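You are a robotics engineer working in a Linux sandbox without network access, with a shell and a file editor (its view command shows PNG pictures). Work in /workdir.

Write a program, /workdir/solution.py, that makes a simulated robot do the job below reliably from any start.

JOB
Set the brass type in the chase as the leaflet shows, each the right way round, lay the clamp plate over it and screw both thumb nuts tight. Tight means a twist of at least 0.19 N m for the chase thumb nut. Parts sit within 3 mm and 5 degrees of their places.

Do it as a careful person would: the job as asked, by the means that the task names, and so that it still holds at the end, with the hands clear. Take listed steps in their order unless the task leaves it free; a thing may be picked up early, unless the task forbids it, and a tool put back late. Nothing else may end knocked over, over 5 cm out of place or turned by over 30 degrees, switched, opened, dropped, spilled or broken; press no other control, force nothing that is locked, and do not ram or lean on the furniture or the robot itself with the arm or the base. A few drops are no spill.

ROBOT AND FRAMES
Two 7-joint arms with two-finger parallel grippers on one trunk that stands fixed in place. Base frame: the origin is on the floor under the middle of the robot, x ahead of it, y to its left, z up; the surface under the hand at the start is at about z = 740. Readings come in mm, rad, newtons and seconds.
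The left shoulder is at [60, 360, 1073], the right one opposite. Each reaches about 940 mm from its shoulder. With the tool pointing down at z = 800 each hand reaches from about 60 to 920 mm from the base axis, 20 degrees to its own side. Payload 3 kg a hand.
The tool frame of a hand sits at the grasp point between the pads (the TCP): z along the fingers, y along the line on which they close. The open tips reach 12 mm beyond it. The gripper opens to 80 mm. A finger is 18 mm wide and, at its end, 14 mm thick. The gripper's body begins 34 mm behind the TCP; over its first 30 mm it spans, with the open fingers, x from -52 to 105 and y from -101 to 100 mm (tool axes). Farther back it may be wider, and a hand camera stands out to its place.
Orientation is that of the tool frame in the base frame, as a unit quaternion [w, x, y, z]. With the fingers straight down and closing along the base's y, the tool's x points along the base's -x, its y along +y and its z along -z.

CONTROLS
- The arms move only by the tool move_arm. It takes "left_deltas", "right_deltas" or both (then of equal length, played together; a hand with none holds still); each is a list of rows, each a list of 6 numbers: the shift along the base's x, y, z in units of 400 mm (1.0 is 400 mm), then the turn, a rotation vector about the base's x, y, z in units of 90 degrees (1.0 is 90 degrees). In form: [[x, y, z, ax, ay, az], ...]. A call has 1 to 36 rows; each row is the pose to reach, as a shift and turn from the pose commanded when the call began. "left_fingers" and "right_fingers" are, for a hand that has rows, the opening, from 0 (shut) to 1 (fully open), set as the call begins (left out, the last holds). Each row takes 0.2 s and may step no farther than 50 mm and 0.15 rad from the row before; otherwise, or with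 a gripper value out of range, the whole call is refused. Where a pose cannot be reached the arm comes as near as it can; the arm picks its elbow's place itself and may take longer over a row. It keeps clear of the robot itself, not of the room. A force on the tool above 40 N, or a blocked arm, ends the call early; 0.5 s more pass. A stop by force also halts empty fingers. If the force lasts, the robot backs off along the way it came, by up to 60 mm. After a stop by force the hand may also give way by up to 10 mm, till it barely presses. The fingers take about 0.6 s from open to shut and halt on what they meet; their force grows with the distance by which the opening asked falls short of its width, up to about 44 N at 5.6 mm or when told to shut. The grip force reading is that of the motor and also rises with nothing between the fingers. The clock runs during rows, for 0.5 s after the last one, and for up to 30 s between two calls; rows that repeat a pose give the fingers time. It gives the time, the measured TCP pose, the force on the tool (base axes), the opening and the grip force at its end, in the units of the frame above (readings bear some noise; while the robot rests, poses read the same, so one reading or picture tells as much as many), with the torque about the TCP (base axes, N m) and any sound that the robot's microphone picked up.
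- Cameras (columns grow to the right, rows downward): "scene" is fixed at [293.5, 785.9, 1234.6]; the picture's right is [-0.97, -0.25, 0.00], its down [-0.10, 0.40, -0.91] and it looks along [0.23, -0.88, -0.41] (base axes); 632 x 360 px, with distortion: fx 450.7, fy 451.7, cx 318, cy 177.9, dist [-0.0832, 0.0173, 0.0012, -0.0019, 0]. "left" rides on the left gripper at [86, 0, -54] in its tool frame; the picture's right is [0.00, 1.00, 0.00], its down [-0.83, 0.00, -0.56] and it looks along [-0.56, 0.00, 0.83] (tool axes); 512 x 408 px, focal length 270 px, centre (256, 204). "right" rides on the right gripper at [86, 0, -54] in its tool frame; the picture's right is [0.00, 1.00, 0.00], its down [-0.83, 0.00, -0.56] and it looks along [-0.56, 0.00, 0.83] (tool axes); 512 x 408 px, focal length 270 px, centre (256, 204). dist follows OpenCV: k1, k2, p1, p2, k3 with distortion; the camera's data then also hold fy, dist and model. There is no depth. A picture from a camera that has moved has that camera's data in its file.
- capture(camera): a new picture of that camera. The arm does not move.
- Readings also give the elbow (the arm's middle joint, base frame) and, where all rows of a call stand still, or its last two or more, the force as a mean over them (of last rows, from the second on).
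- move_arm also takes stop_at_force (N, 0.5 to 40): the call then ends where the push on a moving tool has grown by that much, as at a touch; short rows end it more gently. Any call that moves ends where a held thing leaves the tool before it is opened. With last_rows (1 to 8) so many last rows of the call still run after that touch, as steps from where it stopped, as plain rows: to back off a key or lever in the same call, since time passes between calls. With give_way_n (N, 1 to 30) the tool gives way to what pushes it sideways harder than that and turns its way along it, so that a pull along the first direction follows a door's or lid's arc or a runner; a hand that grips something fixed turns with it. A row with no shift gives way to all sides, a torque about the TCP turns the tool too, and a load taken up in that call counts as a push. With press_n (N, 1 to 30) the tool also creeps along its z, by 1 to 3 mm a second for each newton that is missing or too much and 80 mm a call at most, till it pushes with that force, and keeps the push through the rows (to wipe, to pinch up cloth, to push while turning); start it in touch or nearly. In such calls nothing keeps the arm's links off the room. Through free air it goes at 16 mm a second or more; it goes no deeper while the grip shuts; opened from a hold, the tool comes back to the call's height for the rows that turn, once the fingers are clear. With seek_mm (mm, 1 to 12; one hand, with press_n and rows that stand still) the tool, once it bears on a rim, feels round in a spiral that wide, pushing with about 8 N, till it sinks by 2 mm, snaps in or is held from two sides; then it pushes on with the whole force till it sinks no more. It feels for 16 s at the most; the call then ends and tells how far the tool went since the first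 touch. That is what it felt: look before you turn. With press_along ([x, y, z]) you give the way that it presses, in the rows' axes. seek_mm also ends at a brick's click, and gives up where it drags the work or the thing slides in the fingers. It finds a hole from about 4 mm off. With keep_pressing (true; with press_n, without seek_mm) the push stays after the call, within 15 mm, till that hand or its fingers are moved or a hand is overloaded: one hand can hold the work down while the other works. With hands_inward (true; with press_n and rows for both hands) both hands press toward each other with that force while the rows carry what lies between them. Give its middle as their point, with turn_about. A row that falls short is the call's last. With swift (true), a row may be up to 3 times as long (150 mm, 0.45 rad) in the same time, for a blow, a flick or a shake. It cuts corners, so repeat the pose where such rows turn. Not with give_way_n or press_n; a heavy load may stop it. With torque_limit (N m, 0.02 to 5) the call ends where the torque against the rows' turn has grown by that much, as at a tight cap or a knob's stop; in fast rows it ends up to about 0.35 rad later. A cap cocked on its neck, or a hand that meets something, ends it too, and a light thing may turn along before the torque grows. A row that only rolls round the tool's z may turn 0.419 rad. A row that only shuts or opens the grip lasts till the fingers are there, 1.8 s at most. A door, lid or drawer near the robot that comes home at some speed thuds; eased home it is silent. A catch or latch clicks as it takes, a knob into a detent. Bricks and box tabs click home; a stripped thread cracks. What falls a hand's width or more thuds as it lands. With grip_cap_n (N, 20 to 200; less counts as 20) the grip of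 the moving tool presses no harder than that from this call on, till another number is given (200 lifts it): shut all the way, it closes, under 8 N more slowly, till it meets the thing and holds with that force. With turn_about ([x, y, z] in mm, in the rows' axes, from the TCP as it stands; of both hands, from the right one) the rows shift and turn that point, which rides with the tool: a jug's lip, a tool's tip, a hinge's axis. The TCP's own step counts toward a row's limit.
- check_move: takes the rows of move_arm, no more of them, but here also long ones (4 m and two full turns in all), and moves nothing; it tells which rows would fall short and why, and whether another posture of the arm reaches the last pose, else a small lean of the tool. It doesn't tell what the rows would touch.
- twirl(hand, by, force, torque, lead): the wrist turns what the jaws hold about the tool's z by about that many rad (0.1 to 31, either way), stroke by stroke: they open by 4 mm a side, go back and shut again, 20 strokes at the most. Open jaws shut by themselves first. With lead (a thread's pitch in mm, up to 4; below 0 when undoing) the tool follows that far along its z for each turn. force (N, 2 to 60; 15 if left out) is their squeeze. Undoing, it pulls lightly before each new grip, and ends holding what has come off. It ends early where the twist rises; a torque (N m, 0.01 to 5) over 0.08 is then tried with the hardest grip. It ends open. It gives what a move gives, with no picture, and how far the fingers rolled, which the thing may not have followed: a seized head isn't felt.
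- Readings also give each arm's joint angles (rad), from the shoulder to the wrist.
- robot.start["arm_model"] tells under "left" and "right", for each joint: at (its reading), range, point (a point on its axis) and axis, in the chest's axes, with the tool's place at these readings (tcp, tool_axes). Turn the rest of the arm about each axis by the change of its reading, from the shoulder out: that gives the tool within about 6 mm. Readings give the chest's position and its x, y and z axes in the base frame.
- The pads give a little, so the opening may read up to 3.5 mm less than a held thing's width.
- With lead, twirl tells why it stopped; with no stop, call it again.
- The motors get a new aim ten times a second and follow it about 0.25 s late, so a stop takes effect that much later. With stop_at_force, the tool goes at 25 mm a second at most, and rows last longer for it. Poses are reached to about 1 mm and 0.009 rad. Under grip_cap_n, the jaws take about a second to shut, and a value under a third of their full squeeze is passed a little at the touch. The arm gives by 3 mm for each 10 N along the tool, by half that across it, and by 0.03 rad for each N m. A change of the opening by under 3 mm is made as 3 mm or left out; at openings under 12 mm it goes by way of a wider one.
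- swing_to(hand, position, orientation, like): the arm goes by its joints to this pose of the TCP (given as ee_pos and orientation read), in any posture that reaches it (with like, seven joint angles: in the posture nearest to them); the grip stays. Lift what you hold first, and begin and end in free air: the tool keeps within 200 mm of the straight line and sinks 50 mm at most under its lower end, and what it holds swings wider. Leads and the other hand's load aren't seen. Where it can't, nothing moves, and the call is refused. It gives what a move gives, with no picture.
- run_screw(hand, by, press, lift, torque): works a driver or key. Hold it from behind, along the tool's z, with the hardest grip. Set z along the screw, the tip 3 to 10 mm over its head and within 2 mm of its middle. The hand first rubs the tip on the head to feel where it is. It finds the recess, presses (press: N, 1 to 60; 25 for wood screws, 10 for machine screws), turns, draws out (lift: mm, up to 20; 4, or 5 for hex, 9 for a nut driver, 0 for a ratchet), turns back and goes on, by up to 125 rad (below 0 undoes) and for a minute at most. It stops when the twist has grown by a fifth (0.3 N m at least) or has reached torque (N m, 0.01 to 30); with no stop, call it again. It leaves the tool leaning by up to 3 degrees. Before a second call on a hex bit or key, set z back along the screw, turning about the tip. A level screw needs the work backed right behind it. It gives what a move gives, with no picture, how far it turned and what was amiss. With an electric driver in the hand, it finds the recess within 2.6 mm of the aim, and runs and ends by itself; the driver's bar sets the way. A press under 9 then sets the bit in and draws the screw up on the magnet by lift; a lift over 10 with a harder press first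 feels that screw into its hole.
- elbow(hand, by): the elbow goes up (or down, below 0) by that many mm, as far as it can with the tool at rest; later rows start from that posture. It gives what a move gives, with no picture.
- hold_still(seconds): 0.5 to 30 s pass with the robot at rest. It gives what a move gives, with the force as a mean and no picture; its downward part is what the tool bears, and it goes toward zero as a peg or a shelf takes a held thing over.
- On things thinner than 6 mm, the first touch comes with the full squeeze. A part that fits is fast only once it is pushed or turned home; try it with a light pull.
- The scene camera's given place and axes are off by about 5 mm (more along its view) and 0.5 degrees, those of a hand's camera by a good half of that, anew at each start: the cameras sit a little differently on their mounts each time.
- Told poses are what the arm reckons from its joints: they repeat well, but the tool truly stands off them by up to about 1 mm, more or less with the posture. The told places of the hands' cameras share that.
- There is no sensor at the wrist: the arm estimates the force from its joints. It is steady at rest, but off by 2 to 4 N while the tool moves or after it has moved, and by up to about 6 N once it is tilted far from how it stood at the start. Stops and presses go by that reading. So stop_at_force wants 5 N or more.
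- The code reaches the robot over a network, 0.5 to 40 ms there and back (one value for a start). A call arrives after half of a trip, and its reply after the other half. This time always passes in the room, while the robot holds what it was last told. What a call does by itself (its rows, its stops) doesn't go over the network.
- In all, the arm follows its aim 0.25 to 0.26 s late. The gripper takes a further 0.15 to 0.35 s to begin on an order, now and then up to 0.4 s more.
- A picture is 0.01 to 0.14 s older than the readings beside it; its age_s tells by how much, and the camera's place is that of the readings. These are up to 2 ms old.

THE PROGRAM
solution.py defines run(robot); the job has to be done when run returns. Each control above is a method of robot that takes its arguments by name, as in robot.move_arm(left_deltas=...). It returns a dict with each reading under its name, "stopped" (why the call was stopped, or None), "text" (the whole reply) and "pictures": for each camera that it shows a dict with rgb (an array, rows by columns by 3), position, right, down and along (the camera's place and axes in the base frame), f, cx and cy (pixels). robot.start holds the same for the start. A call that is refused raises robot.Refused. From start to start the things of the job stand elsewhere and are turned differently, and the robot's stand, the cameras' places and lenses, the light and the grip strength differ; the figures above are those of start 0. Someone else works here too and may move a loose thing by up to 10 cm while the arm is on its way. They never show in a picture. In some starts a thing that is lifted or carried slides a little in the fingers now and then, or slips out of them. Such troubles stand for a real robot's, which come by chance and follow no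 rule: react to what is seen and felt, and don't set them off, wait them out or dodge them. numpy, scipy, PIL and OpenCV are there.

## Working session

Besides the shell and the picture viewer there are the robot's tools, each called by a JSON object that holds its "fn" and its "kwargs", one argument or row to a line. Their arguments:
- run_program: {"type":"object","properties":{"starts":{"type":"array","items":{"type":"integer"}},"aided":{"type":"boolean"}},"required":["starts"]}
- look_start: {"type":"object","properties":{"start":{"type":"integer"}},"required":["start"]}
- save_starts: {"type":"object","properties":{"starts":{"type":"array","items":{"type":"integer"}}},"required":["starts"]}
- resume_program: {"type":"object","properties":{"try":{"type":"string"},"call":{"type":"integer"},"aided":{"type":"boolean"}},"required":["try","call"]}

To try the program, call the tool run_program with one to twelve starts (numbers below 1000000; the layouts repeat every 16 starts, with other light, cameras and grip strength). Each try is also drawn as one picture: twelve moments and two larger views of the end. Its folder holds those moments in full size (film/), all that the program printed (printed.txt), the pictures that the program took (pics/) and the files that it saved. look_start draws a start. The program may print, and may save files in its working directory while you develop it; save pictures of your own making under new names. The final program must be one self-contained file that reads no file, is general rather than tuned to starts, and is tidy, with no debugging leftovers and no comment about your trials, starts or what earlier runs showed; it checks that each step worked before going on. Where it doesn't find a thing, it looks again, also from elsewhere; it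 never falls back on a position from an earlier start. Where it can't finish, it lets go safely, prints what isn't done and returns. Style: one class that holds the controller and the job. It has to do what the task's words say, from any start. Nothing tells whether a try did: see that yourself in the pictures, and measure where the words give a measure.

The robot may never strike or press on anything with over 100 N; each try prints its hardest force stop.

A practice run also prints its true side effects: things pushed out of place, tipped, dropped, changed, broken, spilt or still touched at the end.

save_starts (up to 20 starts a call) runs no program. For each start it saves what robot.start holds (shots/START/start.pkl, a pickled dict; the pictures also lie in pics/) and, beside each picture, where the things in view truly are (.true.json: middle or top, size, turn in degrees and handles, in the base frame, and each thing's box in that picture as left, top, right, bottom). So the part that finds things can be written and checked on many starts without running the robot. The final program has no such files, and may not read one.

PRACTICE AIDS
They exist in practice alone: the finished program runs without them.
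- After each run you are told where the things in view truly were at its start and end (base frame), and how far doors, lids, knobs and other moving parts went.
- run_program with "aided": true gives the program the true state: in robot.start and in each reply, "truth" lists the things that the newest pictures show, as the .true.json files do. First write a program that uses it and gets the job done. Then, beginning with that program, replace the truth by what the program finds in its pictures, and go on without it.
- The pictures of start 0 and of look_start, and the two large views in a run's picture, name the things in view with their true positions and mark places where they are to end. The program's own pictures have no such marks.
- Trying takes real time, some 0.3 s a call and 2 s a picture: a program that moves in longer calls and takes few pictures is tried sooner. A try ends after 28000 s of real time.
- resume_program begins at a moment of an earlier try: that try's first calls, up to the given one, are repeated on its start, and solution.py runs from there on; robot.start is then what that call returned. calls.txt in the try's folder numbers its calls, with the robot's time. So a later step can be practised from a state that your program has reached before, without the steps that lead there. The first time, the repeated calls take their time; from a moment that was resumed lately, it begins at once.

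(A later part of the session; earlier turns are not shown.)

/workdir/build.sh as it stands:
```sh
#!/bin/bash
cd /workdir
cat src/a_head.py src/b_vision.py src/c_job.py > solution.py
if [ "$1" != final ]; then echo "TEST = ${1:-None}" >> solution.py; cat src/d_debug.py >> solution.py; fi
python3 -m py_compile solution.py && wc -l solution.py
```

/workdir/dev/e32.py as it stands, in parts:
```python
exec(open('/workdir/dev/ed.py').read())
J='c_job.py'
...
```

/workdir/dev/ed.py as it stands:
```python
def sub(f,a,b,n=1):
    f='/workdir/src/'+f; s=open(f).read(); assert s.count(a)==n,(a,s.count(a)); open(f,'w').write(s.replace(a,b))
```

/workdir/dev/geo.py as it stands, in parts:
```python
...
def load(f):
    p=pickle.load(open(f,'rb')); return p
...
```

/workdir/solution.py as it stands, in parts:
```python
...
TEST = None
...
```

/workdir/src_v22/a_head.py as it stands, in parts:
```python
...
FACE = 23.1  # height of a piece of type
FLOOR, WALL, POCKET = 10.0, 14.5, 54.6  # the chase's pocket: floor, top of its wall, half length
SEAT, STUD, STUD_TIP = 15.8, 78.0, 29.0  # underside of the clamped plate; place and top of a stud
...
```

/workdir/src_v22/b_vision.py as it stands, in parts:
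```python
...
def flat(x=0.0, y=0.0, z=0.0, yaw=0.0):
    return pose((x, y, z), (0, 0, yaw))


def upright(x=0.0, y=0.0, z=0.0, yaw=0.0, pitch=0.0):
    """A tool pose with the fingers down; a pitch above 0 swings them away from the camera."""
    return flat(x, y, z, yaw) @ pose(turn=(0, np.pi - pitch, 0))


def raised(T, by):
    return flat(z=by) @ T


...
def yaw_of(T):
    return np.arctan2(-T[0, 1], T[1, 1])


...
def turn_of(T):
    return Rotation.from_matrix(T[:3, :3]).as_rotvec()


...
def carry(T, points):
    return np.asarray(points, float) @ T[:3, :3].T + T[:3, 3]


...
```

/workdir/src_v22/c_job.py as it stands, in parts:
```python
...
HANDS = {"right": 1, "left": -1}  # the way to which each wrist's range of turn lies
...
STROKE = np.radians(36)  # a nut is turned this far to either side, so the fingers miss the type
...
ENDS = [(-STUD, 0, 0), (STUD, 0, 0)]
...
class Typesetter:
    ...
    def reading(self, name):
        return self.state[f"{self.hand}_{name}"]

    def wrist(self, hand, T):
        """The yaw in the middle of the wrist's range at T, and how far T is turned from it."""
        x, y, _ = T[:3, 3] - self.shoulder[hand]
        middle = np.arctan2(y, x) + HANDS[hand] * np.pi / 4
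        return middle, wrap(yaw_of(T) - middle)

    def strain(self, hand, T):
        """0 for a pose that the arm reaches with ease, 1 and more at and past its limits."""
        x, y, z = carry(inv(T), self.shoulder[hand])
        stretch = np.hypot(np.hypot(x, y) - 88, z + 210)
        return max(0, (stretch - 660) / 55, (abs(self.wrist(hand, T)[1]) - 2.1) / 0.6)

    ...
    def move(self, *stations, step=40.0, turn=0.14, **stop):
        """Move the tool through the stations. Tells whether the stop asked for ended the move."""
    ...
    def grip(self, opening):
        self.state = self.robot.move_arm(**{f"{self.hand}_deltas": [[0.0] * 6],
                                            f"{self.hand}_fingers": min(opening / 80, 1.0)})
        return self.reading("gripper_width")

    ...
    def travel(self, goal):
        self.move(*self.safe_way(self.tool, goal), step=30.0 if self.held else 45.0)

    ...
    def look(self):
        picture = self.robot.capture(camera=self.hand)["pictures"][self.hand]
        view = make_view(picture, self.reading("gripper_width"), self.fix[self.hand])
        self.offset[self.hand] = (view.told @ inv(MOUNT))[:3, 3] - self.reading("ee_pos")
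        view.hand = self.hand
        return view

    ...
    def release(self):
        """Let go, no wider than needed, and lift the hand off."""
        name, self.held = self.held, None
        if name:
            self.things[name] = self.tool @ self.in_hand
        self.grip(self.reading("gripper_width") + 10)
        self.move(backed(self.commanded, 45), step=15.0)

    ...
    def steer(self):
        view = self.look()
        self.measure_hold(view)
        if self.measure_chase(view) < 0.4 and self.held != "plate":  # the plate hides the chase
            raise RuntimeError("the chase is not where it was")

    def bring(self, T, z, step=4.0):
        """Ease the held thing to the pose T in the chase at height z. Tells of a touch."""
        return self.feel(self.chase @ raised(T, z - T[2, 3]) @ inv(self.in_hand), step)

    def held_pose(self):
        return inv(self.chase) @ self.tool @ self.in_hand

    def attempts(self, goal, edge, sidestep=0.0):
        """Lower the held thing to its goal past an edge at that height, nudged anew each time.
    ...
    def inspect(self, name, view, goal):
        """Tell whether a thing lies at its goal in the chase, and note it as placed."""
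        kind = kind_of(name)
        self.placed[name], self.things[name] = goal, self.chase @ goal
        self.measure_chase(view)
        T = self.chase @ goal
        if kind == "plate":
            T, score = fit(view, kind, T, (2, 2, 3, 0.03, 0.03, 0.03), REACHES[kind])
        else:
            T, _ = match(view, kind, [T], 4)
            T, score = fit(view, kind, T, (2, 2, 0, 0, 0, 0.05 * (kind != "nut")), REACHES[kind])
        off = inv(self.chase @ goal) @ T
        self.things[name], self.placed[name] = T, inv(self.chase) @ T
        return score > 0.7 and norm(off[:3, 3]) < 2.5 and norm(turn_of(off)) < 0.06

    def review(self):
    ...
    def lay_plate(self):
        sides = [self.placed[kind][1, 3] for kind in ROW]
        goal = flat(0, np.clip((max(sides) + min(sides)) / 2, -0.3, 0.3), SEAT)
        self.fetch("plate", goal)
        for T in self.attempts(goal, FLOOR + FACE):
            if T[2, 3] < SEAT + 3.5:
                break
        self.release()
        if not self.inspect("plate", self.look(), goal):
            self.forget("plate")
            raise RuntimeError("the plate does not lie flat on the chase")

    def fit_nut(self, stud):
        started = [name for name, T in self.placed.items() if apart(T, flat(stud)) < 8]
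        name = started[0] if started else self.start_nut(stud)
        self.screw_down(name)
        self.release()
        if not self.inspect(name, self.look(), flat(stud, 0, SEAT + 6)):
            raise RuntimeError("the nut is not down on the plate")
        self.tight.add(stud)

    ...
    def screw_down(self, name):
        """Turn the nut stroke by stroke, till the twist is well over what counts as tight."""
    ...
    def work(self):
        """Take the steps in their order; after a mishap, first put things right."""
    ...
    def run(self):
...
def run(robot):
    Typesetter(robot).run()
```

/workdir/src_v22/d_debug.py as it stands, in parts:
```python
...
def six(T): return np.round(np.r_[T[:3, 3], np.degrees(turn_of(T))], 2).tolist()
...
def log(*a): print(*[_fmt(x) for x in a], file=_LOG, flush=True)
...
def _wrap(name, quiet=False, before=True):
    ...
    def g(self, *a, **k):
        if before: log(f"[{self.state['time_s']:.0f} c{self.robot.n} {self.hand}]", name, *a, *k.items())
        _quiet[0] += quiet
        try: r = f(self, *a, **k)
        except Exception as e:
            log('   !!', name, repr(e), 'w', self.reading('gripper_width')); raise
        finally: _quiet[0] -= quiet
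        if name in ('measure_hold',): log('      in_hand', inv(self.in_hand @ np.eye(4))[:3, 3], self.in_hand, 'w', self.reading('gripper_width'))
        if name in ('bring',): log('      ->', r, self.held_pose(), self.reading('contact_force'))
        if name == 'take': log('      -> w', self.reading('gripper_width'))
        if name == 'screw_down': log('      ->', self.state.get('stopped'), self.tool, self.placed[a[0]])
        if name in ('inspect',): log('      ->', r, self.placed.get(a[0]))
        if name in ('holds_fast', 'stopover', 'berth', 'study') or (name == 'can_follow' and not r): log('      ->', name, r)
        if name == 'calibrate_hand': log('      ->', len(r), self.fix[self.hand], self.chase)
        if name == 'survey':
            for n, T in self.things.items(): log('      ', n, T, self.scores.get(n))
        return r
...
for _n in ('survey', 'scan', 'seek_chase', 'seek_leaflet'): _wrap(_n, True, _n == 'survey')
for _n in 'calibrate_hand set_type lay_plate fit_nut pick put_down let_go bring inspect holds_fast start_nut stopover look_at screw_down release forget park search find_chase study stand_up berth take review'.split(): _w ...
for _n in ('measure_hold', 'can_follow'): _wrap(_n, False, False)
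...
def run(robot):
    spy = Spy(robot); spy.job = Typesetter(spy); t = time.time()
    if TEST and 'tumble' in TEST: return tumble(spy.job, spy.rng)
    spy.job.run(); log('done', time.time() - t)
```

View /workdir/dev/o.png

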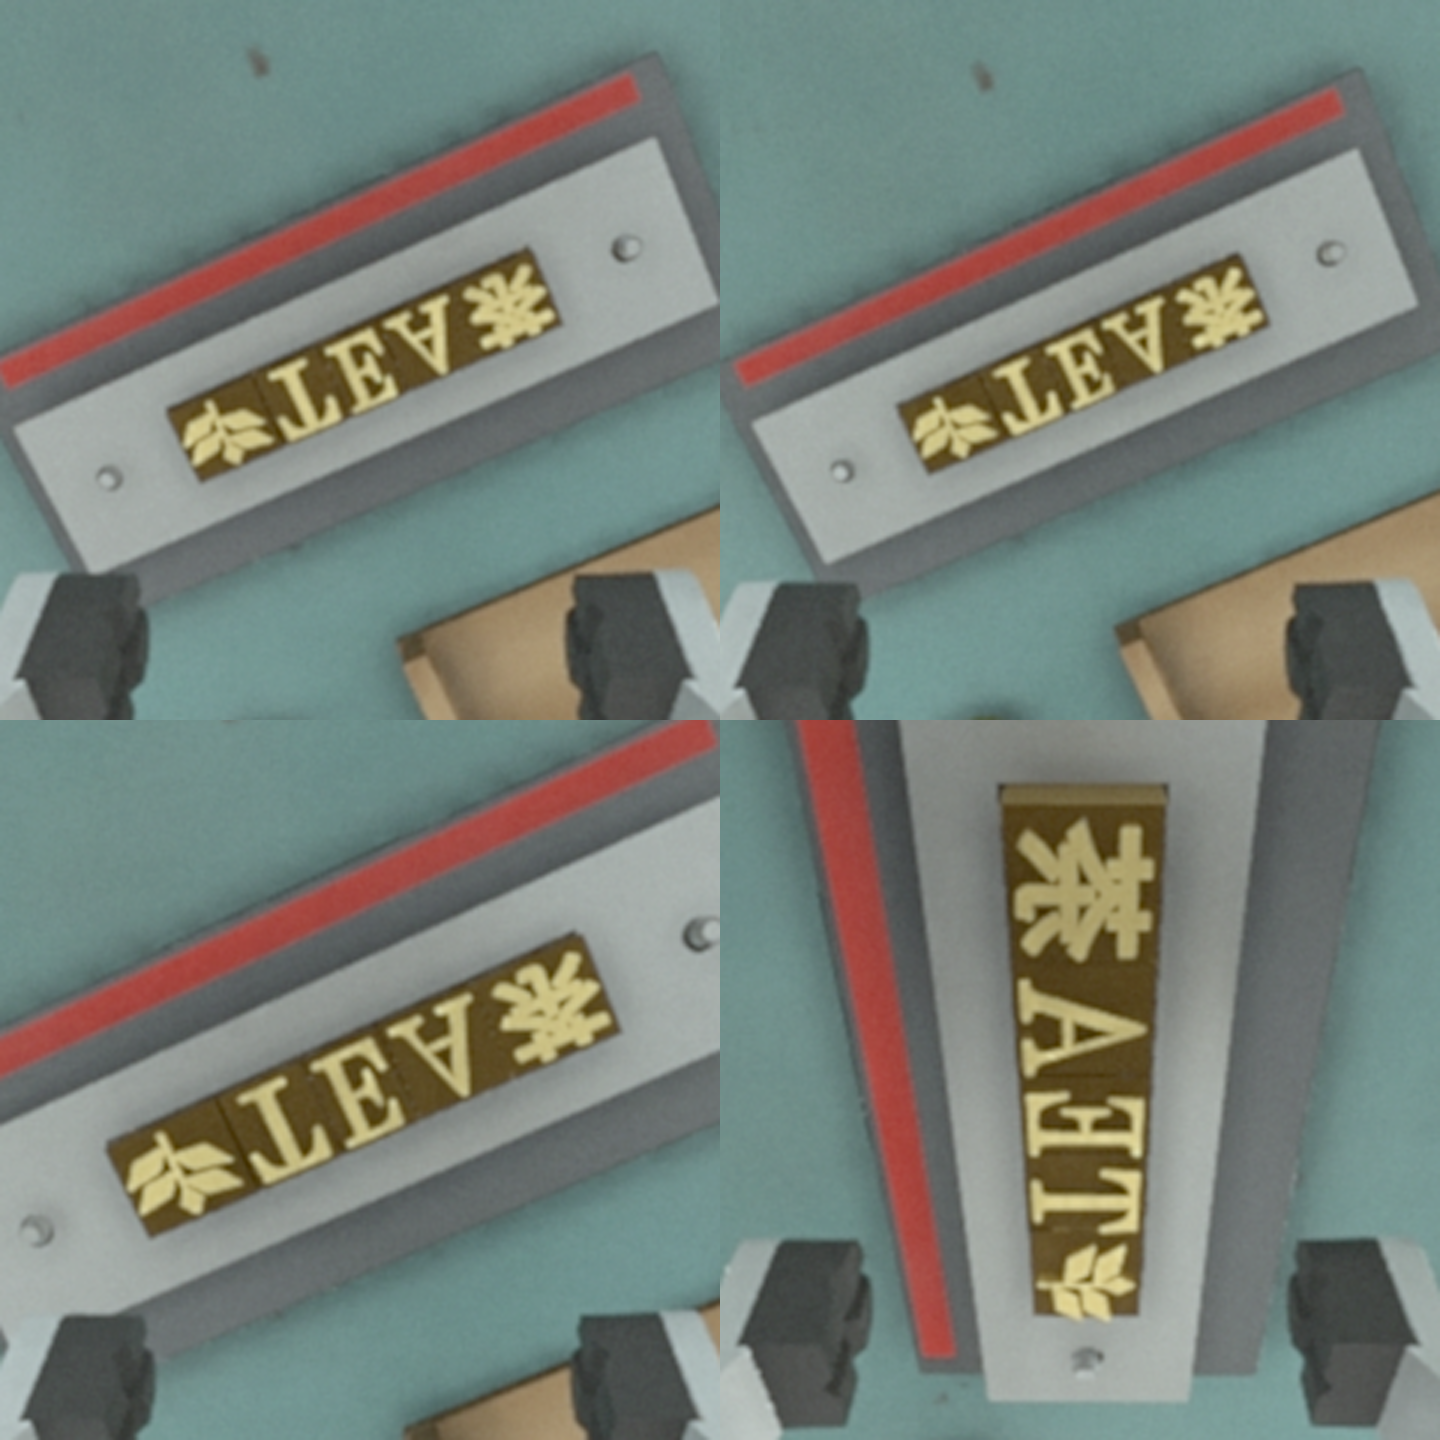

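```bash
cd /workdir && cat > dev/e33.py <<'EOF'
exec(open('/workdir/dev/ed.py').read())
J='c_job.py'
sub(J,'''        for T in self.attempts(goal, FLOOR + FACE):
            if T[2, 3] < SEAT + 3.5:
                break
        self.release()
''','''        for T in self.attempts(goal, FLOOR + FACE):
            if T[2, 3] < SEAT + 3.5 and self.settle(goal):
                break
        self.release()
''')
sub(J,'''    def fit_nut(self, stud):
''','''    def settle(self, goal):
        """Rub the held plate to and fro under a light push. Tells whether it is then down."""
        shifts = [flat(1.3), flat(-1.3), flat(y=1.3), flat(y=-1.3), flat(yaw=0.013), flat(yaw=-0.013)]
        self.move(*(self.chase @ raised(goal, -1) @ shift @ inv(self.in_hand)
                    for shift in [flat(), *shifts, flat()]), step=0.8, turn=0.008)
        return self.held_pose()[2, 3] < SEAT + 1.2

    def fit_nut(self, stud):
''')
sub(J,'''        return score > 0.7 and norm(off[:3, 3]) < 2.5 and norm(turn_of(off)) < 0.06
''','''        down = kind != "plate" or carry(off, ENDS)[:, 2].max() < 1.8
        return score > 0.7 and down and norm(off[:3, 3]) < 2.5 and norm(turn_of(off)) < 0.06
''')
D='d_debug.py'
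sub(D,'''    if TEST and 'tumble' in TEST:''','''    if TEST and 'state' in TEST:
        import base64; p = pickle.loads(base64.b64decode(TEST['state'])); j = spy.job
        j.hand = p['hand']; j.things = p['things']; j.placed = p['placed']; j.chases = {h: p['chase'] for h in HANDS}; j.held = p['held']; j.in_hand = p['in_hand']; j.fix[j.hand] = p['fix']; j.nuts_seen = 5
        j.look(); return exec(TEST['code'], {**globals(), 'job': j})
    if TEST and 'tumble' in TEST:''')
sub(D,"stand_up berth take review'","stand_up berth take review settle'")
sub(D,"if name in ('bring',)","if name in ('bring', 'settle')")
EOF
python3 dev/e33.py
cat > dev/mk.py <<'EOF'
import pickle,base64,sys,subprocess
p=pickle.load(open(sys.argv[1],'rb'))
s=base64.b64encode(pickle.dumps({k:p[k] for k in ('hand','things','placed','chase','held','in_hand','fix')})).decode()
subprocess.run(['/workdir/build.sh',repr({'state':s,'code':open(sys.argv[2]).read()})])
EOF
cat > dev/c1.py <<'EOF'
job.steer()
g=flat(0,0.3,SEAT)
job.bring(g,38.1); job.bring(g,35.6); job.bring(g,24)
for dx,dy,yaw in [(0,0,0),(0.8,0,0),(1.4,0,0),(-0.8,0,0),(-1.4,0,0),(0,0.8,0),(0,1.4,0),(0,-0.8,0),(0,-1.4,0),(0,0,0.5),(0,0,-0.5),(0,0,0.9),(0.7,0.7,0.3),(0.7,-0.7,-0.3)]:
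    aim=flat(dx,dy,0,np.radians(yaw))@g
    job.bring(aim,22); job.bring(aim,SEAT-2,step=2.0); a=job.held_pose()
    ok=job.settle(g); b=job.held_pose()
    print((dx,dy,yaw),six(a),ok,six(b),job.reading('contact_force'),flush=True)
    job.bring(g,22); job.steer()
job.bring(g,SEAT-2,step=2.0); job.settle(g); job.release(); print(job.inspect('plate',job.look(),g),six(job.placed['plate']))
EOF
python3 dev/mk.py runs/022_start4/v052.pkl dev/c1.py; sed -n 170,180p runs/022_start4/calls.txt | cut -c1-150
```

```text
1614 solution.py
170 227.8 s move_arm
171 227.8 s capture
172 230.2 s move_arm
173 230.2 s capture
174 231.3 s move_arm
175 231.3 s capture
176 232.7 s move_arm
177 233.8 s move_arm
178 236.7 s move_arm
179 237.8 s move_arm
180 239.5 s move_arm
```

{"fn": "resume_program", "kwargs": {
  "try": "022_start4",
  "call": 175,
  "aided": true
}}

```text
start 4: the program ran to its end; ended at 395 s after 95 calls; force stops 0; side effects: none; picture: runs/023_start4/film.png
truly, at the start (base frame, mm): sprig die middle [520.0, 110.0, 752.0], turned -118.0 degrees; letter t type middle [652.0, 452.0, 752.0], turned -104.0 degrees; letter e type middle [439.0, -28.0, 752.0], turned 152.0 degrees; letter a type middle [695.0, 318.0, 752.0], turned -76.0 degrees; tea character type middle [683.0, 391.0, 752.0], turned -1.0 degrees; clamp plate middle [760.0, 140.0, 761.0], turned -90.0 degrees; chase thumb nut middle [753.0, 12.0, 745.0], turned 22.0 degrees; chase thumb nut middle [708.0, -143.0, 745.0], turned 94.0 degrees; letter n type middle [600.0, -80.0, 752.0], turned -94.0 degrees; letter s type middle [600.0, 280.0, 752.0], turned -76.0 degrees; type chase middle [640.0, 100.0, 754.0], turned -90.0 degrees
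truly, at the end (base frame, mm): sprig die middle [641.0, 59.0, 762.0], turned -90.0 degrees; letter t type middle [641.0, 81.0, 762.0], turned -90.0 degrees; letter e type middle [641.0, 99.0, 762.0], turned -90.0 degrees; letter a type middle [641.0, 119.0, 762.0], turned -90.0 degrees; tea character type middle [641.0, 141.0, 762.0], turned -90.0 degrees; clamp plate middle [641.0, 100.0, 759.0], turned -90.0 degrees; chase thumb nut middle [753.0, 12.0, 745.0], turned 22.0 degrees; chase thumb nut middle [708.0, -143.0, 745.0], turned 94.0 degrees; type chase middle [641.0, 100.0, 754.0], turned -90.0 degrees; letter n type middle [600.0, -80.0, 752.0], turned -94.0 degrees; letter s type middle [600.0, 280.0, 752.0], turned -76.0 degrees; leaflet middle [949.0, 123.0, 873.0], turned -84.0 degrees
(0, 0, 0) [0.03, 0.24, 16.45, 0.06, -0.01, -0.12] True [0.03, 0.34, 16.35, 0.06, -0.01, -0.12] [0.0, 0.4, 4.8]
(0.8, 0, 0) [0.6, 0.6, 18.32, 0.03, -0.05, -0.27] False [0.4, 0.5, 18.22, 0.03, -0.05, 0.38] [-0.5, -0.6, 5.5]
(1.4, 0, 0) [0.45, 0.56, 18.34, 0.19, 0.22, 0.11] False [0.5, 0.93, 18.25, 0.59, -0.02, -0.05] [-1.2, 4.1, 3.2]
(-0.8, 0, 0) [-0.4, 0.1, 16.79, 0.36, -0.09, -0.02] True [-0.13, 0.17, 16.58, 0.2, 0.07, -0.02] [-0.5, -0.7, 3.1]
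(-1.4, 0, 0) [-1.12, 0.77, 18.16, 0.49, -0.01, 0.11] True [-0.42, 0.07, 15.66, 0.49, -0.01, 0.2] [0.9, -0.6, -0.7]
(0, 0.8, 0) [-0.32, 0.8, 18.25, 0.17, -0.01, 0.01] False [0.18, 0.82, 18.15, 0.33, -0.01, 0.01] [-3.6, 0.8, 6.5]
(0, 1.4, 0) [0.36, 1.14, 17.24, 0.03, -0.11, 0.37] True [-0.54, 0.24, 16.24, 0.03, -0.11, 0.53] [0.8, -0.7, -0.3]
(0, -0.8, 0) [0.02, -0.76, 16.31, 0.11, -0.17, 0.18] True [0.08, 0.43, 15.81, 0.03, 0.08, 0.18] [-4.0, -0.5, 3.2]
(0, -1.4, 0) [0.45, -0.57, 17.6, 0.38, 0.07, 0.31] True [0.11, 0.14, 16.4, 0.46, 0.32, 0.3] [-2.4, -0.9, 3.0]
(0, 0, 0.5) [-0.41, -0.14, 17.76, -0.16, -0.21, 0.56] True [0.5, 0.43, 16.46, 0.33, -0.21, -0.09] [-0.2, 0.7, 3.0]
(0, 0, -0.5) [0.15, 0.02, 17.82, 0.14, -0.18, -0.31] False [0.34, 0.33, 17.52, 0.22, -0.09, 0.02] [-4.1, 0.8, 4.5]
(0, 0, 0.9) [0.33, 0.29, 17.66, 0.13, -0.27, 0.62] True [-0.11, 0.27, 16.36, -0.03, 0.05, -0.2] [-1.4, 1.8, 2.7]
(0.7, 0.7, 0.3) [0.17, 1.04, 18.24, -0.45, 0.01, 0.14] True [-0.3, 0.17, 16.24, -0.2, -0.23, 0.06] [1.0, 0.4, 2.7]
(0.7, -0.7, -0.3) [0.46, -0.05, 16.41, -0.38, -0.01, -0.39] True [-0.03, 0.32, 15.91, 0.11, -0.01, -0.22] [-2.0, 0.8, 2.4]
True [-0.62, -0.17, 16.69, 0.73, 0.13, 0.02]
```

```bash
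cd /workdir && cat > dev/e34.py <<'EOF'
exec(open('/workdir/dev/ed.py').read())
J='c_job.py'
sub(J,'''        """Rub the held plate to and fro under a light push. Tells whether it is then down."""
        shifts = [flat(1.3), flat(-1.3), flat(y=1.3), flat(y=-1.3), flat(yaw=0.013), flat(yaw=-0.013)]
        self.move(*(self.chase @ raised(goal, -1) @ shift @ inv(self.in_hand)
                    for shift in [flat(), *shifts, flat()]), step=0.8, turn=0.008)
        return self.held_pose()[2, 3] < SEAT + 1.2
''','''        """While the held plate hangs short of its seat, rub it to and fro. Tells if it got down."""
        for reach in (1.3, 1.6, 2.0, None):
            above = self.held_pose()[2, 3] - SEAT
            if above < 1.1 or reach is None:
                return above < 1.1
            shifts = [flat(x, y, 0, yaw / STUD) for way in reach * np.eye(3) for x, y, yaw in (way, -way)]
            self.move(*(self.chase @ raised(goal, above - 0.9) @ shift @ inv(self.in_hand)
                        for shift in [flat(), *shifts, flat()]), step=0.8, turn=0.01)
            self.bring(goal, SEAT - 2, step=2.0)
''')
EOF
python3 dev/e34.py; sed -i 's/\[(0,0,0),/[(0,0,0),(0.8,0.4,0),(1,0,0),(0,1,0),(0.5,0.5,0),/' dev/c1.py; python3 dev/mk.py runs/022_start4/v052.pkl dev/c1.py
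```

```text
1618 solution.py
```

{"fn": "resume_program", "kwargs": {
  "try": "022_start4",
  "call": 175,
  "aided": true
}}

```text
start 4: the program ran to its end; ended at 411 s after 120 calls; force stops 0; side effects: none; picture: runs/024_start4/film.png
truly, at the start (base frame, mm): sprig die middle [520.0, 110.0, 752.0], turned -118.0 degrees; letter t type middle [652.0, 452.0, 752.0], turned -104.0 degrees; letter e type middle [439.0, -28.0, 752.0], turned 152.0 degrees; letter a type middle [695.0, 318.0, 752.0], turned -76.0 degrees; tea character type middle [683.0, 391.0, 752.0], turned -1.0 degrees; clamp plate middle [760.0, 140.0, 761.0], turned -90.0 degrees; chase thumb nut middle [753.0, 12.0, 745.0], turned 22.0 degrees; chase thumb nut middle [708.0, -143.0, 745.0], turned 94.0 degrees; letter n type middle [600.0, -80.0, 752.0], turned -94.0 degrees; letter s type middle [600.0, 280.0, 752.0], turned -76.0 degrees; type chase middle [640.0, 100.0, 754.0], turned -90.0 degrees
truly, at the end (base frame, mm): sprig die middle [641.0, 59.0, 762.0], turned -90.0 degrees; letter t type middle [641.0, 81.0, 762.0], turned -90.0 degrees; letter e type middle [641.0, 100.0, 762.0], turned -90.0 degrees; letter a type middle [641.0, 119.0, 762.0], turned -90.0 degrees; tea character type middle [641.0, 141.0, 762.0], turned -90.0 degrees; clamp plate middle [641.0, 99.0, 759.0], turned -90.0 degrees; chase thumb nut middle [753.0, 12.0, 745.0], turned 22.0 degrees; chase thumb nut middle [708.0, -143.0, 745.0], turned 94.0 degrees; type chase middle [641.0, 100.0, 754.0], turned -90.0 degrees; letter n type middle [600.0, -80.0, 752.0], turned -94.0 degrees; letter s type middle [600.0, 280.0, 752.0], turned -76.0 degrees; leaflet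 middle [949.0, 123.0, 873.0], turned -84.0 degrees
(0, 0, 0) [0.61, 0.37, 18.53, 0.16, -0.09, -0.06] True [0.16, 0.28, 16.73, 0.24, -0.33, -0.14] [-0.4, -0.4, -2.4]
(0.8, 0.4, 0) [0.37, 0.66, 18.58, 0.29, -0.22, -0.03] True [0.5, 0.53, 16.48, 0.13, -0.39, -0.19] [-0.8, -0.6, -3.1]
(1, 0, 0) [0.84, 0.42, 16.52, 0.21, -0.25, -0.08] True [0.84, 0.42, 16.52, 0.21, -0.25, -0.08] [-0.6, -0.8, -2.5]
(0, 1, 0) [-0.01, 0.83, 17.68, 0.19, 0.19, -0.02] True [-0.01, 0.63, 16.48, 0.19, 0.19, -0.1] [-1.2, 0.3, -2.5]
(0.5, 0.5, 0) [0.57, 0.73, 18.45, 0.54, 0.07, -0.01] True [0.29, 0.13, 16.85, -0.03, -0.01, -0.17] [-2.4, 1.1, 4.2]
(0.8, 0, 0) [0.57, 0.85, 18.52, -0.14, 0.02, -0.06] True [0.25, 0.56, 16.71, -0.06, 0.1, -0.07] [-1.6, 1.2, 2.9]
(1.4, 0, 0) [1.13, 0.31, 18.58, -0.35, 0.08, -0.03] True [0.63, 0.64, 16.58, -0.19, 0.08, -0.03] [-0.3, 0.0, -3.3]
(-0.8, 0, 0) [-0.85, 0.19, 16.16, 0.01, 0.05, -0.06] True [-0.85, 0.19, 16.16, 0.01, 0.05, -0.06] [-0.3, 0.1, -3.0]
(-1.4, 0, 0) [-0.74, 0.71, 16.67, 0.12, 0.01, -0.03] True [-0.74, 0.71, 16.67, 0.12, 0.01, -0.03] [0.3, -0.1, -3.8]
(0, 0.8, 0) [0.09, 1.14, 18.46, 0.05, -0.04, -0.01] True [-0.14, 0.34, 16.56, 0.05, 0.12, -0.17] [-0.6, -0.7, -3.2]
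(0, 1.4, 0) [0.01, 1.6, 18.43, 0.13, 0.05, -0.05] True [-0.3, 0.58, 16.33, 0.05, 0.13, -0.05] [-0.5, -0.6, -3.6]
(0, -0.8, 0) [0.38, -0.38, 16.41, -0.04, 0.01, 0.04] True [0.38, -0.38, 16.41, -0.04, 0.01, 0.04] [-0.3, 0.0, -2.6]
(0, -1.4, 0) [-0.47, -0.71, 16.51, -0.02, 0.03, 0.04] True [-0.47, -0.71, 16.51, -0.02, 0.03, 0.04] [0.1, -1.2, -2.7]
(0, 0, 0.5) [-0.46, 0.37, 16.67, 0.12, 0.07, 0.5] True [-0.46, 0.37, 16.67, 0.12, 0.07, 0.5] [0.6, -1.2, -1.9]
(0, 0, -0.5) [0.32, -0.03, 18.28, 0.02, -0.02, -0.51] True [-0.08, 0.37, 16.68, 0.01, -0.01, -0.35] [-1.0, -0.4, -3.8]
(0, 0, 0.9) [0.25, 0.3, 17.79, 0.03, -0.05, 0.27] True [-0.05, 0.65, 16.69, 0.35, -0.05, 0.02] [-0.4, -1.2, -3.4]
(0.7, 0.7, 0.3) [0.47, 0.89, 18.32, 0.25, 0.02, 0.05] True [-0.23, 0.76, 16.52, 0.09, 0.02, 0.05] [-1.7, -0.2, -2.8]
(0.7, -0.7, -0.3) [0.62, -0.15, 16.79, 0.24, -0.02, -0.04] True [0.62, -0.15, 16.79, 0.24, -0.02, -0.04] [-0.8, -1.0, -2.5]
True [0.58, 0.2, 16.58, 0.33, 0.19, 0.39]
```

```bash
cd /workdir && grep -A1 "settle\|13.80" runs/024_start4/log.txt | grep -v "move_arm\|^--" | cut -c1-120 | awk '/settle/{printf "\nS "} /bring/{printf "b "}'; echo
```

```text
b 
S b b 
S b b 
S b 
S b b 
S b b b b 
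S b b 
S b b 
S b 
S b 
S b b 
S b b 
S b 
S b 
S b 
S b b 
S b b 
S b b 
S b 
S 
```

```bash
cd /workdir && cat > dev/e35.py <<'EOF'
exec(open('/workdir/dev/ed.py').read())
J='c_job.py'
sub(J,'''        """While the held plate hangs short of its seat, rub it to and fro. Tells if it got down."""
        for reach in (1.3, 1.6, 2.0, None):
            above = self.held_pose()[2, 3] - SEAT
            if above < 1.1 or reach is None:
                return above < 1.1
''','''        """While the held plate hangs short of its seat, rub it to and fro under a light push."""
        for reach in (1.3, 1.6, 2.0):
            above = self.held_pose()[2, 3] - SEAT
            if above < 1.1:
                return
''')
sub(J,'''            if T[2, 3] < SEAT + 3.5 and self.settle(goal):
                break
        self.release()
''','''            if T[2, 3] < SEAT + 3.8:
                break
        self.settle(goal)
        self.release()
''')
EOF
python3 dev/e35.py; ls runs/022_start4/v*.pkl | tail -1; tail -6 runs/022_start4/calls.txt; cat > dev/c2.py <<'EOF'
for name in [n for n in job.placed if 'nut' in n]:
    nut=job.placed[name]; print(name,six(nut))
    grasp = min((upright(z=14.5, yaw=yaw) for yaw in (0, np.pi)), key=lambda T: abs(job.wrist(job.hand, job.chase @ nut @ T)[1]))
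    job.grip(39); start = job.chase @ nut @ flat(yaw=STROKE) @ grasp
    job.travel(raised(start,20)); job.move(start); job.grip(0)
    print('truth',[(t['centre'],t['yaw']) for t in job.robot.capture(camera=job.hand)['truth'] if 'nut' in t['name']])
    for k in range(4):
        job.state=job.robot.move_arm(**{job.hand+'_deltas':[[0,0,0,0,0,-0.6/90]]*4})
        print(k,round(np.degrees(yaw_of(job.tool)),2),job.reading('wrist_torque'),job.reading('gripper_width'))
        if abs(job.reading('wrist_torque')[2])>0.3: break
    job.release()
    print('truth',[(t['centre'],t['yaw']) for t in job.robot.capture(camera=job.hand)['truth'] if 'nut' in t['name']])
    job.screw_down(name); print(job.state['text'][-200:]); job.release()
    print('truth',[(t['centre'],t['yaw']) for t in job.robot.capture(camera=job.hand)['truth'] if 'nut' in t['name']])
EOF
python3 dev/mk.py $(ls runs/022_start4/v*.pkl | tail -1) dev/c2.py; grep -n capture runs/022_start4/calls.txt | tail -1
```

```text
runs/022_start4/v075.pkl
407 1066.7 s twirl
408 1067.8 s move_arm
409 1069.3 s move_arm
410 1069.3 s capture
411 1072.7 s move_arm
412 1073.5 s elbow
1619 solution.py
410:410 1069.3 s capture
```

{"fn": "resume_program", "kwargs": {
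  "try": "022_start4",
  "call": 410,
  "aided": true
}}

```text
start 4: the program crashed; ended at 870 s after 4 calls; force stops 1, the hardest at 45 N; side effects: gs type sprig is still touched; picture: runs/025_start4/film.png
truly, at the start (base frame, mm): sprig die middle [520.0, 110.0, 752.0], turned -118.0 degrees; letter t type middle [652.0, 452.0, 752.0], turned -104.0 degrees; letter e type middle [439.0, -28.0, 752.0], turned 152.0 degrees; letter a type middle [695.0, 318.0, 752.0], turned -76.0 degrees; tea character type middle [683.0, 391.0, 752.0], turned -1.0 degrees; clamp plate middle [760.0, 140.0, 761.0], turned -90.0 degrees; chase thumb nut middle [753.0, 12.0, 745.0], turned 22.0 degrees; chase thumb nut middle [708.0, -143.0, 745.0], turned 94.0 degrees; letter n type middle [600.0, -80.0, 752.0], turned -94.0 degrees; letter s type middle [600.0, 280.0, 752.0], turned -76.0 degrees; type chase middle [640.0, 100.0, 754.0], turned -90.0 degrees
truly, at the end (base frame, mm): sprig die middle [649.0, 56.0, 762.0], turned -95.0 degrees; letter t type middle [651.0, 78.0, 762.0], turned -95.0 degrees; letter e type middle [653.0, 96.0, 762.0], turned -95.0 degrees; letter a type middle [654.0, 115.0, 762.0], turned -95.0 degrees; tea character type middle [656.0, 138.0, 762.0], turned -96.0 degrees; clamp plate middle [653.0, 96.0, 759.0], turned -95.0 degrees; chase thumb nut middle [660.0, 174.0, 768.0], turned 20.0 degrees; type chase middle [652.0, 96.0, 754.0], turned -95.0 degrees; letter n type middle [600.0, -80.0, 752.0], turned -94.0 degrees; letter s type middle [600.0, 280.0, 752.0], turned -76.0 degrees; leaflet middle [949.0, 123.0, 873.0], turned -84.0 degrees
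nut 1 [78.02, -0.04, 21.8, -0.0, 0.0, -0.0]
Traceback (most recent call last):
  File "solution.py", line 1617, in run
    j.look(); return exec(TEST['code'], {**globals(), 'job': j})
                     ~~~~^^^^^^^^^^^^^^^^^^^^^^^^^^^^^^^^^^^^^^^
  File "<string>", line 5, in <module>
  File "solution.py", line 772, in move
    raise RuntimeError(self.state["stopped"])
RuntimeError: stopped in row 2 (left hand): the force on the tool passed its limit at 45 N (the readings are from after the stop); the commanded pose is now the measured one
```

```bash
cd /workdir && cat runs/025_start4/log.txt | cut -c1-250; cat runs/025_start4/calls.txt | tail -12; python3 - <<'EOF'
import pickle
p=pickle.load(open('/workdir/runs/025_start4/v001.pkl','rb'))
print([(t['name'],t['centre'],t['yaw']) for t in p['truth']]); print(p['reply']['time_s'],p['reply']['left_ee_pos'],p['reply']['left_orientation'],p['hand'])
p=pickle.load(open('/workdir/runs/022_start4/v075.pkl','rb'))
print([(t['name'],t['centre'],t['yaw']) for t in p['truth']]); print(p['reply']['time_s'],p['reply']['left_ee_pos'],p['reply']['left_orientation'],p['hand'])
EOF
```

```text
   c4 move_arm stopped in row 2 (left hand): the force on the tool passed its limit at 45 N (the readings are from after the stop); the commanded pose is now the measured one (stops so far: 1, the hardest at 45 N
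stopped in row 2 (left hand): the force on the tool passed its limit at 45 N (the readings are from after the stop); the commanded pose is now the measured one) ()
403 840.6 s twirl
404 843.3 s move_arm
405 857.2 s twirl
406 860.1 s move_arm
407 862.4 s twirl
408 863.7 s move_arm
409 865.2 s move_arm
410 865.3 s capture
411 865.3 s capture
412 866.4 s move_arm
413 869.0 s move_arm
414 869.9 s move_arm
[('sprig die', [649.0, 55.0, 762.0], -95.0), ('letter t type', [651.0, 78.0, 762.0], -95.0), ('letter e type', [653.0, 96.0, 762.0], -95.0), ('letter a type', [654.0, 115.0, 762.0], -95.0), ('tea character type', [656.0, 138.0, 762.0], -96.0), ('clamp plate', [653.0, 96.0, 759.0], -95.0), ('chase thumb nut', [660.0, 174.0, 768.0], 20.0), ('chase thumb nut', [697.0, -127.0, 745.0], 106.0), ('type chase', [652.0, 96.0, 754.0], -95.0), ('letter s type', [600.0, 280.0, 752.0], -76.0), ('letter n type', [600.0, -80.0, 752.0], -94.0), ('leaflet', [949.0, 123.0, 873.0], -84.0)]
865.3 [638.1, 177.5, 822.3] [0.001, 0.081, 0.997, -0.004] left
[('sprig die', [640.0, 59.0, 762.0], -90.0), ('letter t type', [640.0, 82.0, 762.0], -91.0), ('letter e type', [640.0, 100.0, 762.0], -90.0), ('letter a type', [640.0, 119.0, 762.0], -91.0), ('tea character type', [641.0, 141.0, 762.0], -91.0), ('clamp plate', [641.0, 100.0, 759.0], -90.0), ('chase thumb nut', [640.0, 178.0, 768.0], 24.0), ('chase thumb nut', [639.0, 22.0, 768.0], 160.0), ('type chase', [640.0, 100.0, 754.0], -90.0), ('letter s type', [600.0, 280.0, 752.0], -76.0), ('letter n type', [600.0, -80.0, 752.0], -94.0), ('leaflet', [949.0, 123.0, 873.0], -84.0)]
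1069.3 [640.5, 178.1, 821.9] [0.002, 0.469, 0.883, -0.001] left
```

View /workdir/runs/025_start4/film.png

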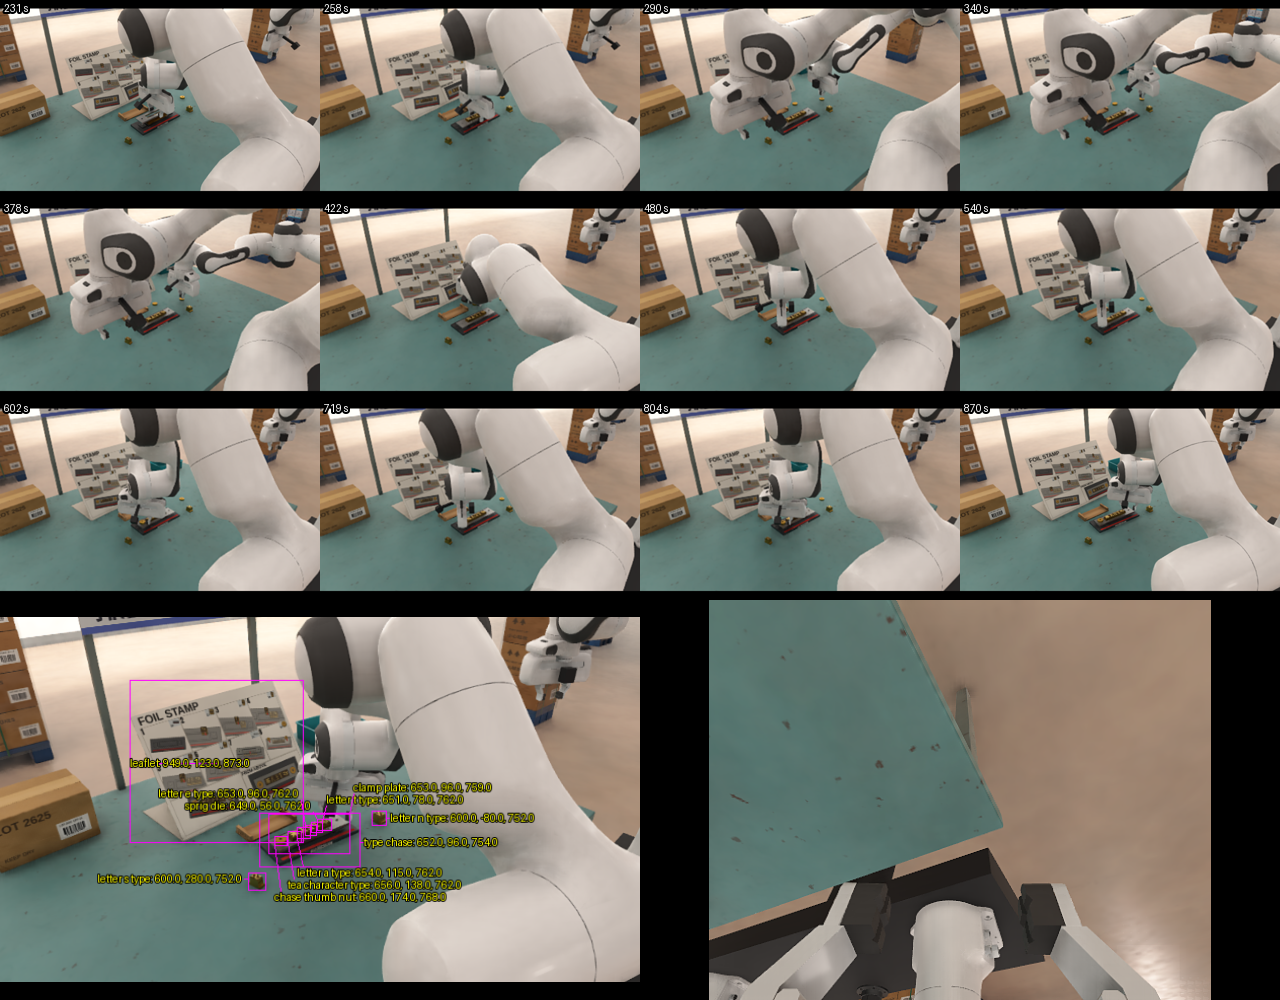

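```bash
cd /workdir && cat > dev/e36.py <<'EOF'
exec(open('/workdir/dev/ed.py').read())
D='d_debug.py'
sub(D,'''    spy.job.run(); log('done', time.time() - t)''','''    if TEST and 'after' in TEST:
        spy.job.work(); exec(TEST['after'], {**globals(), 'job': spy.job})
    spy.job.run(); log('done', time.time() - t)''')
EOF
python3 dev/e36.py; cat > dev/c2.py <<'EOF'
def nuts(at): return [(t['centre'],t['yaw']) for t in job.robot.capture(camera=job.hand)['truth'] if 'nut' in t['name'] and norm(np.array(t['centre'][:2])-at[:2,3])<10]
for name in [n for n in job.placed if 'nut' in n]:
    nut=job.placed[name]
    grasp = min((upright(z=14.5, yaw=yaw) for yaw in (0, np.pi)), key=lambda T: abs(job.wrist(job.hand, job.chase @ nut @ T)[1]))
    start = job.chase @ nut @ grasp
    if job.strain(job.hand,start)>0.9: continue
    job.grip(39); job.travel(raised(start,20)); job.move(start); job.grip(0)
    a=nuts(start); out=[]
    for k in range(12):
        job.state=job.robot.move_arm(**{job.hand+'_deltas':[[0,0,0,0,0,-0.6/90]]*4})
        out.append((round(float(np.degrees(yaw_of(job.tool))),1),job.reading('wrist_torque')[2]))
        if abs(job.reading('wrist_torque')[2])>0.25: break
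    job.release()
    print(name,a,out,nuts(start))
EOF
./build.sh "$(python3 -c "print(repr({'after':open('dev/c2.py').read()}))")"
```

```text
1621 solution.py
```

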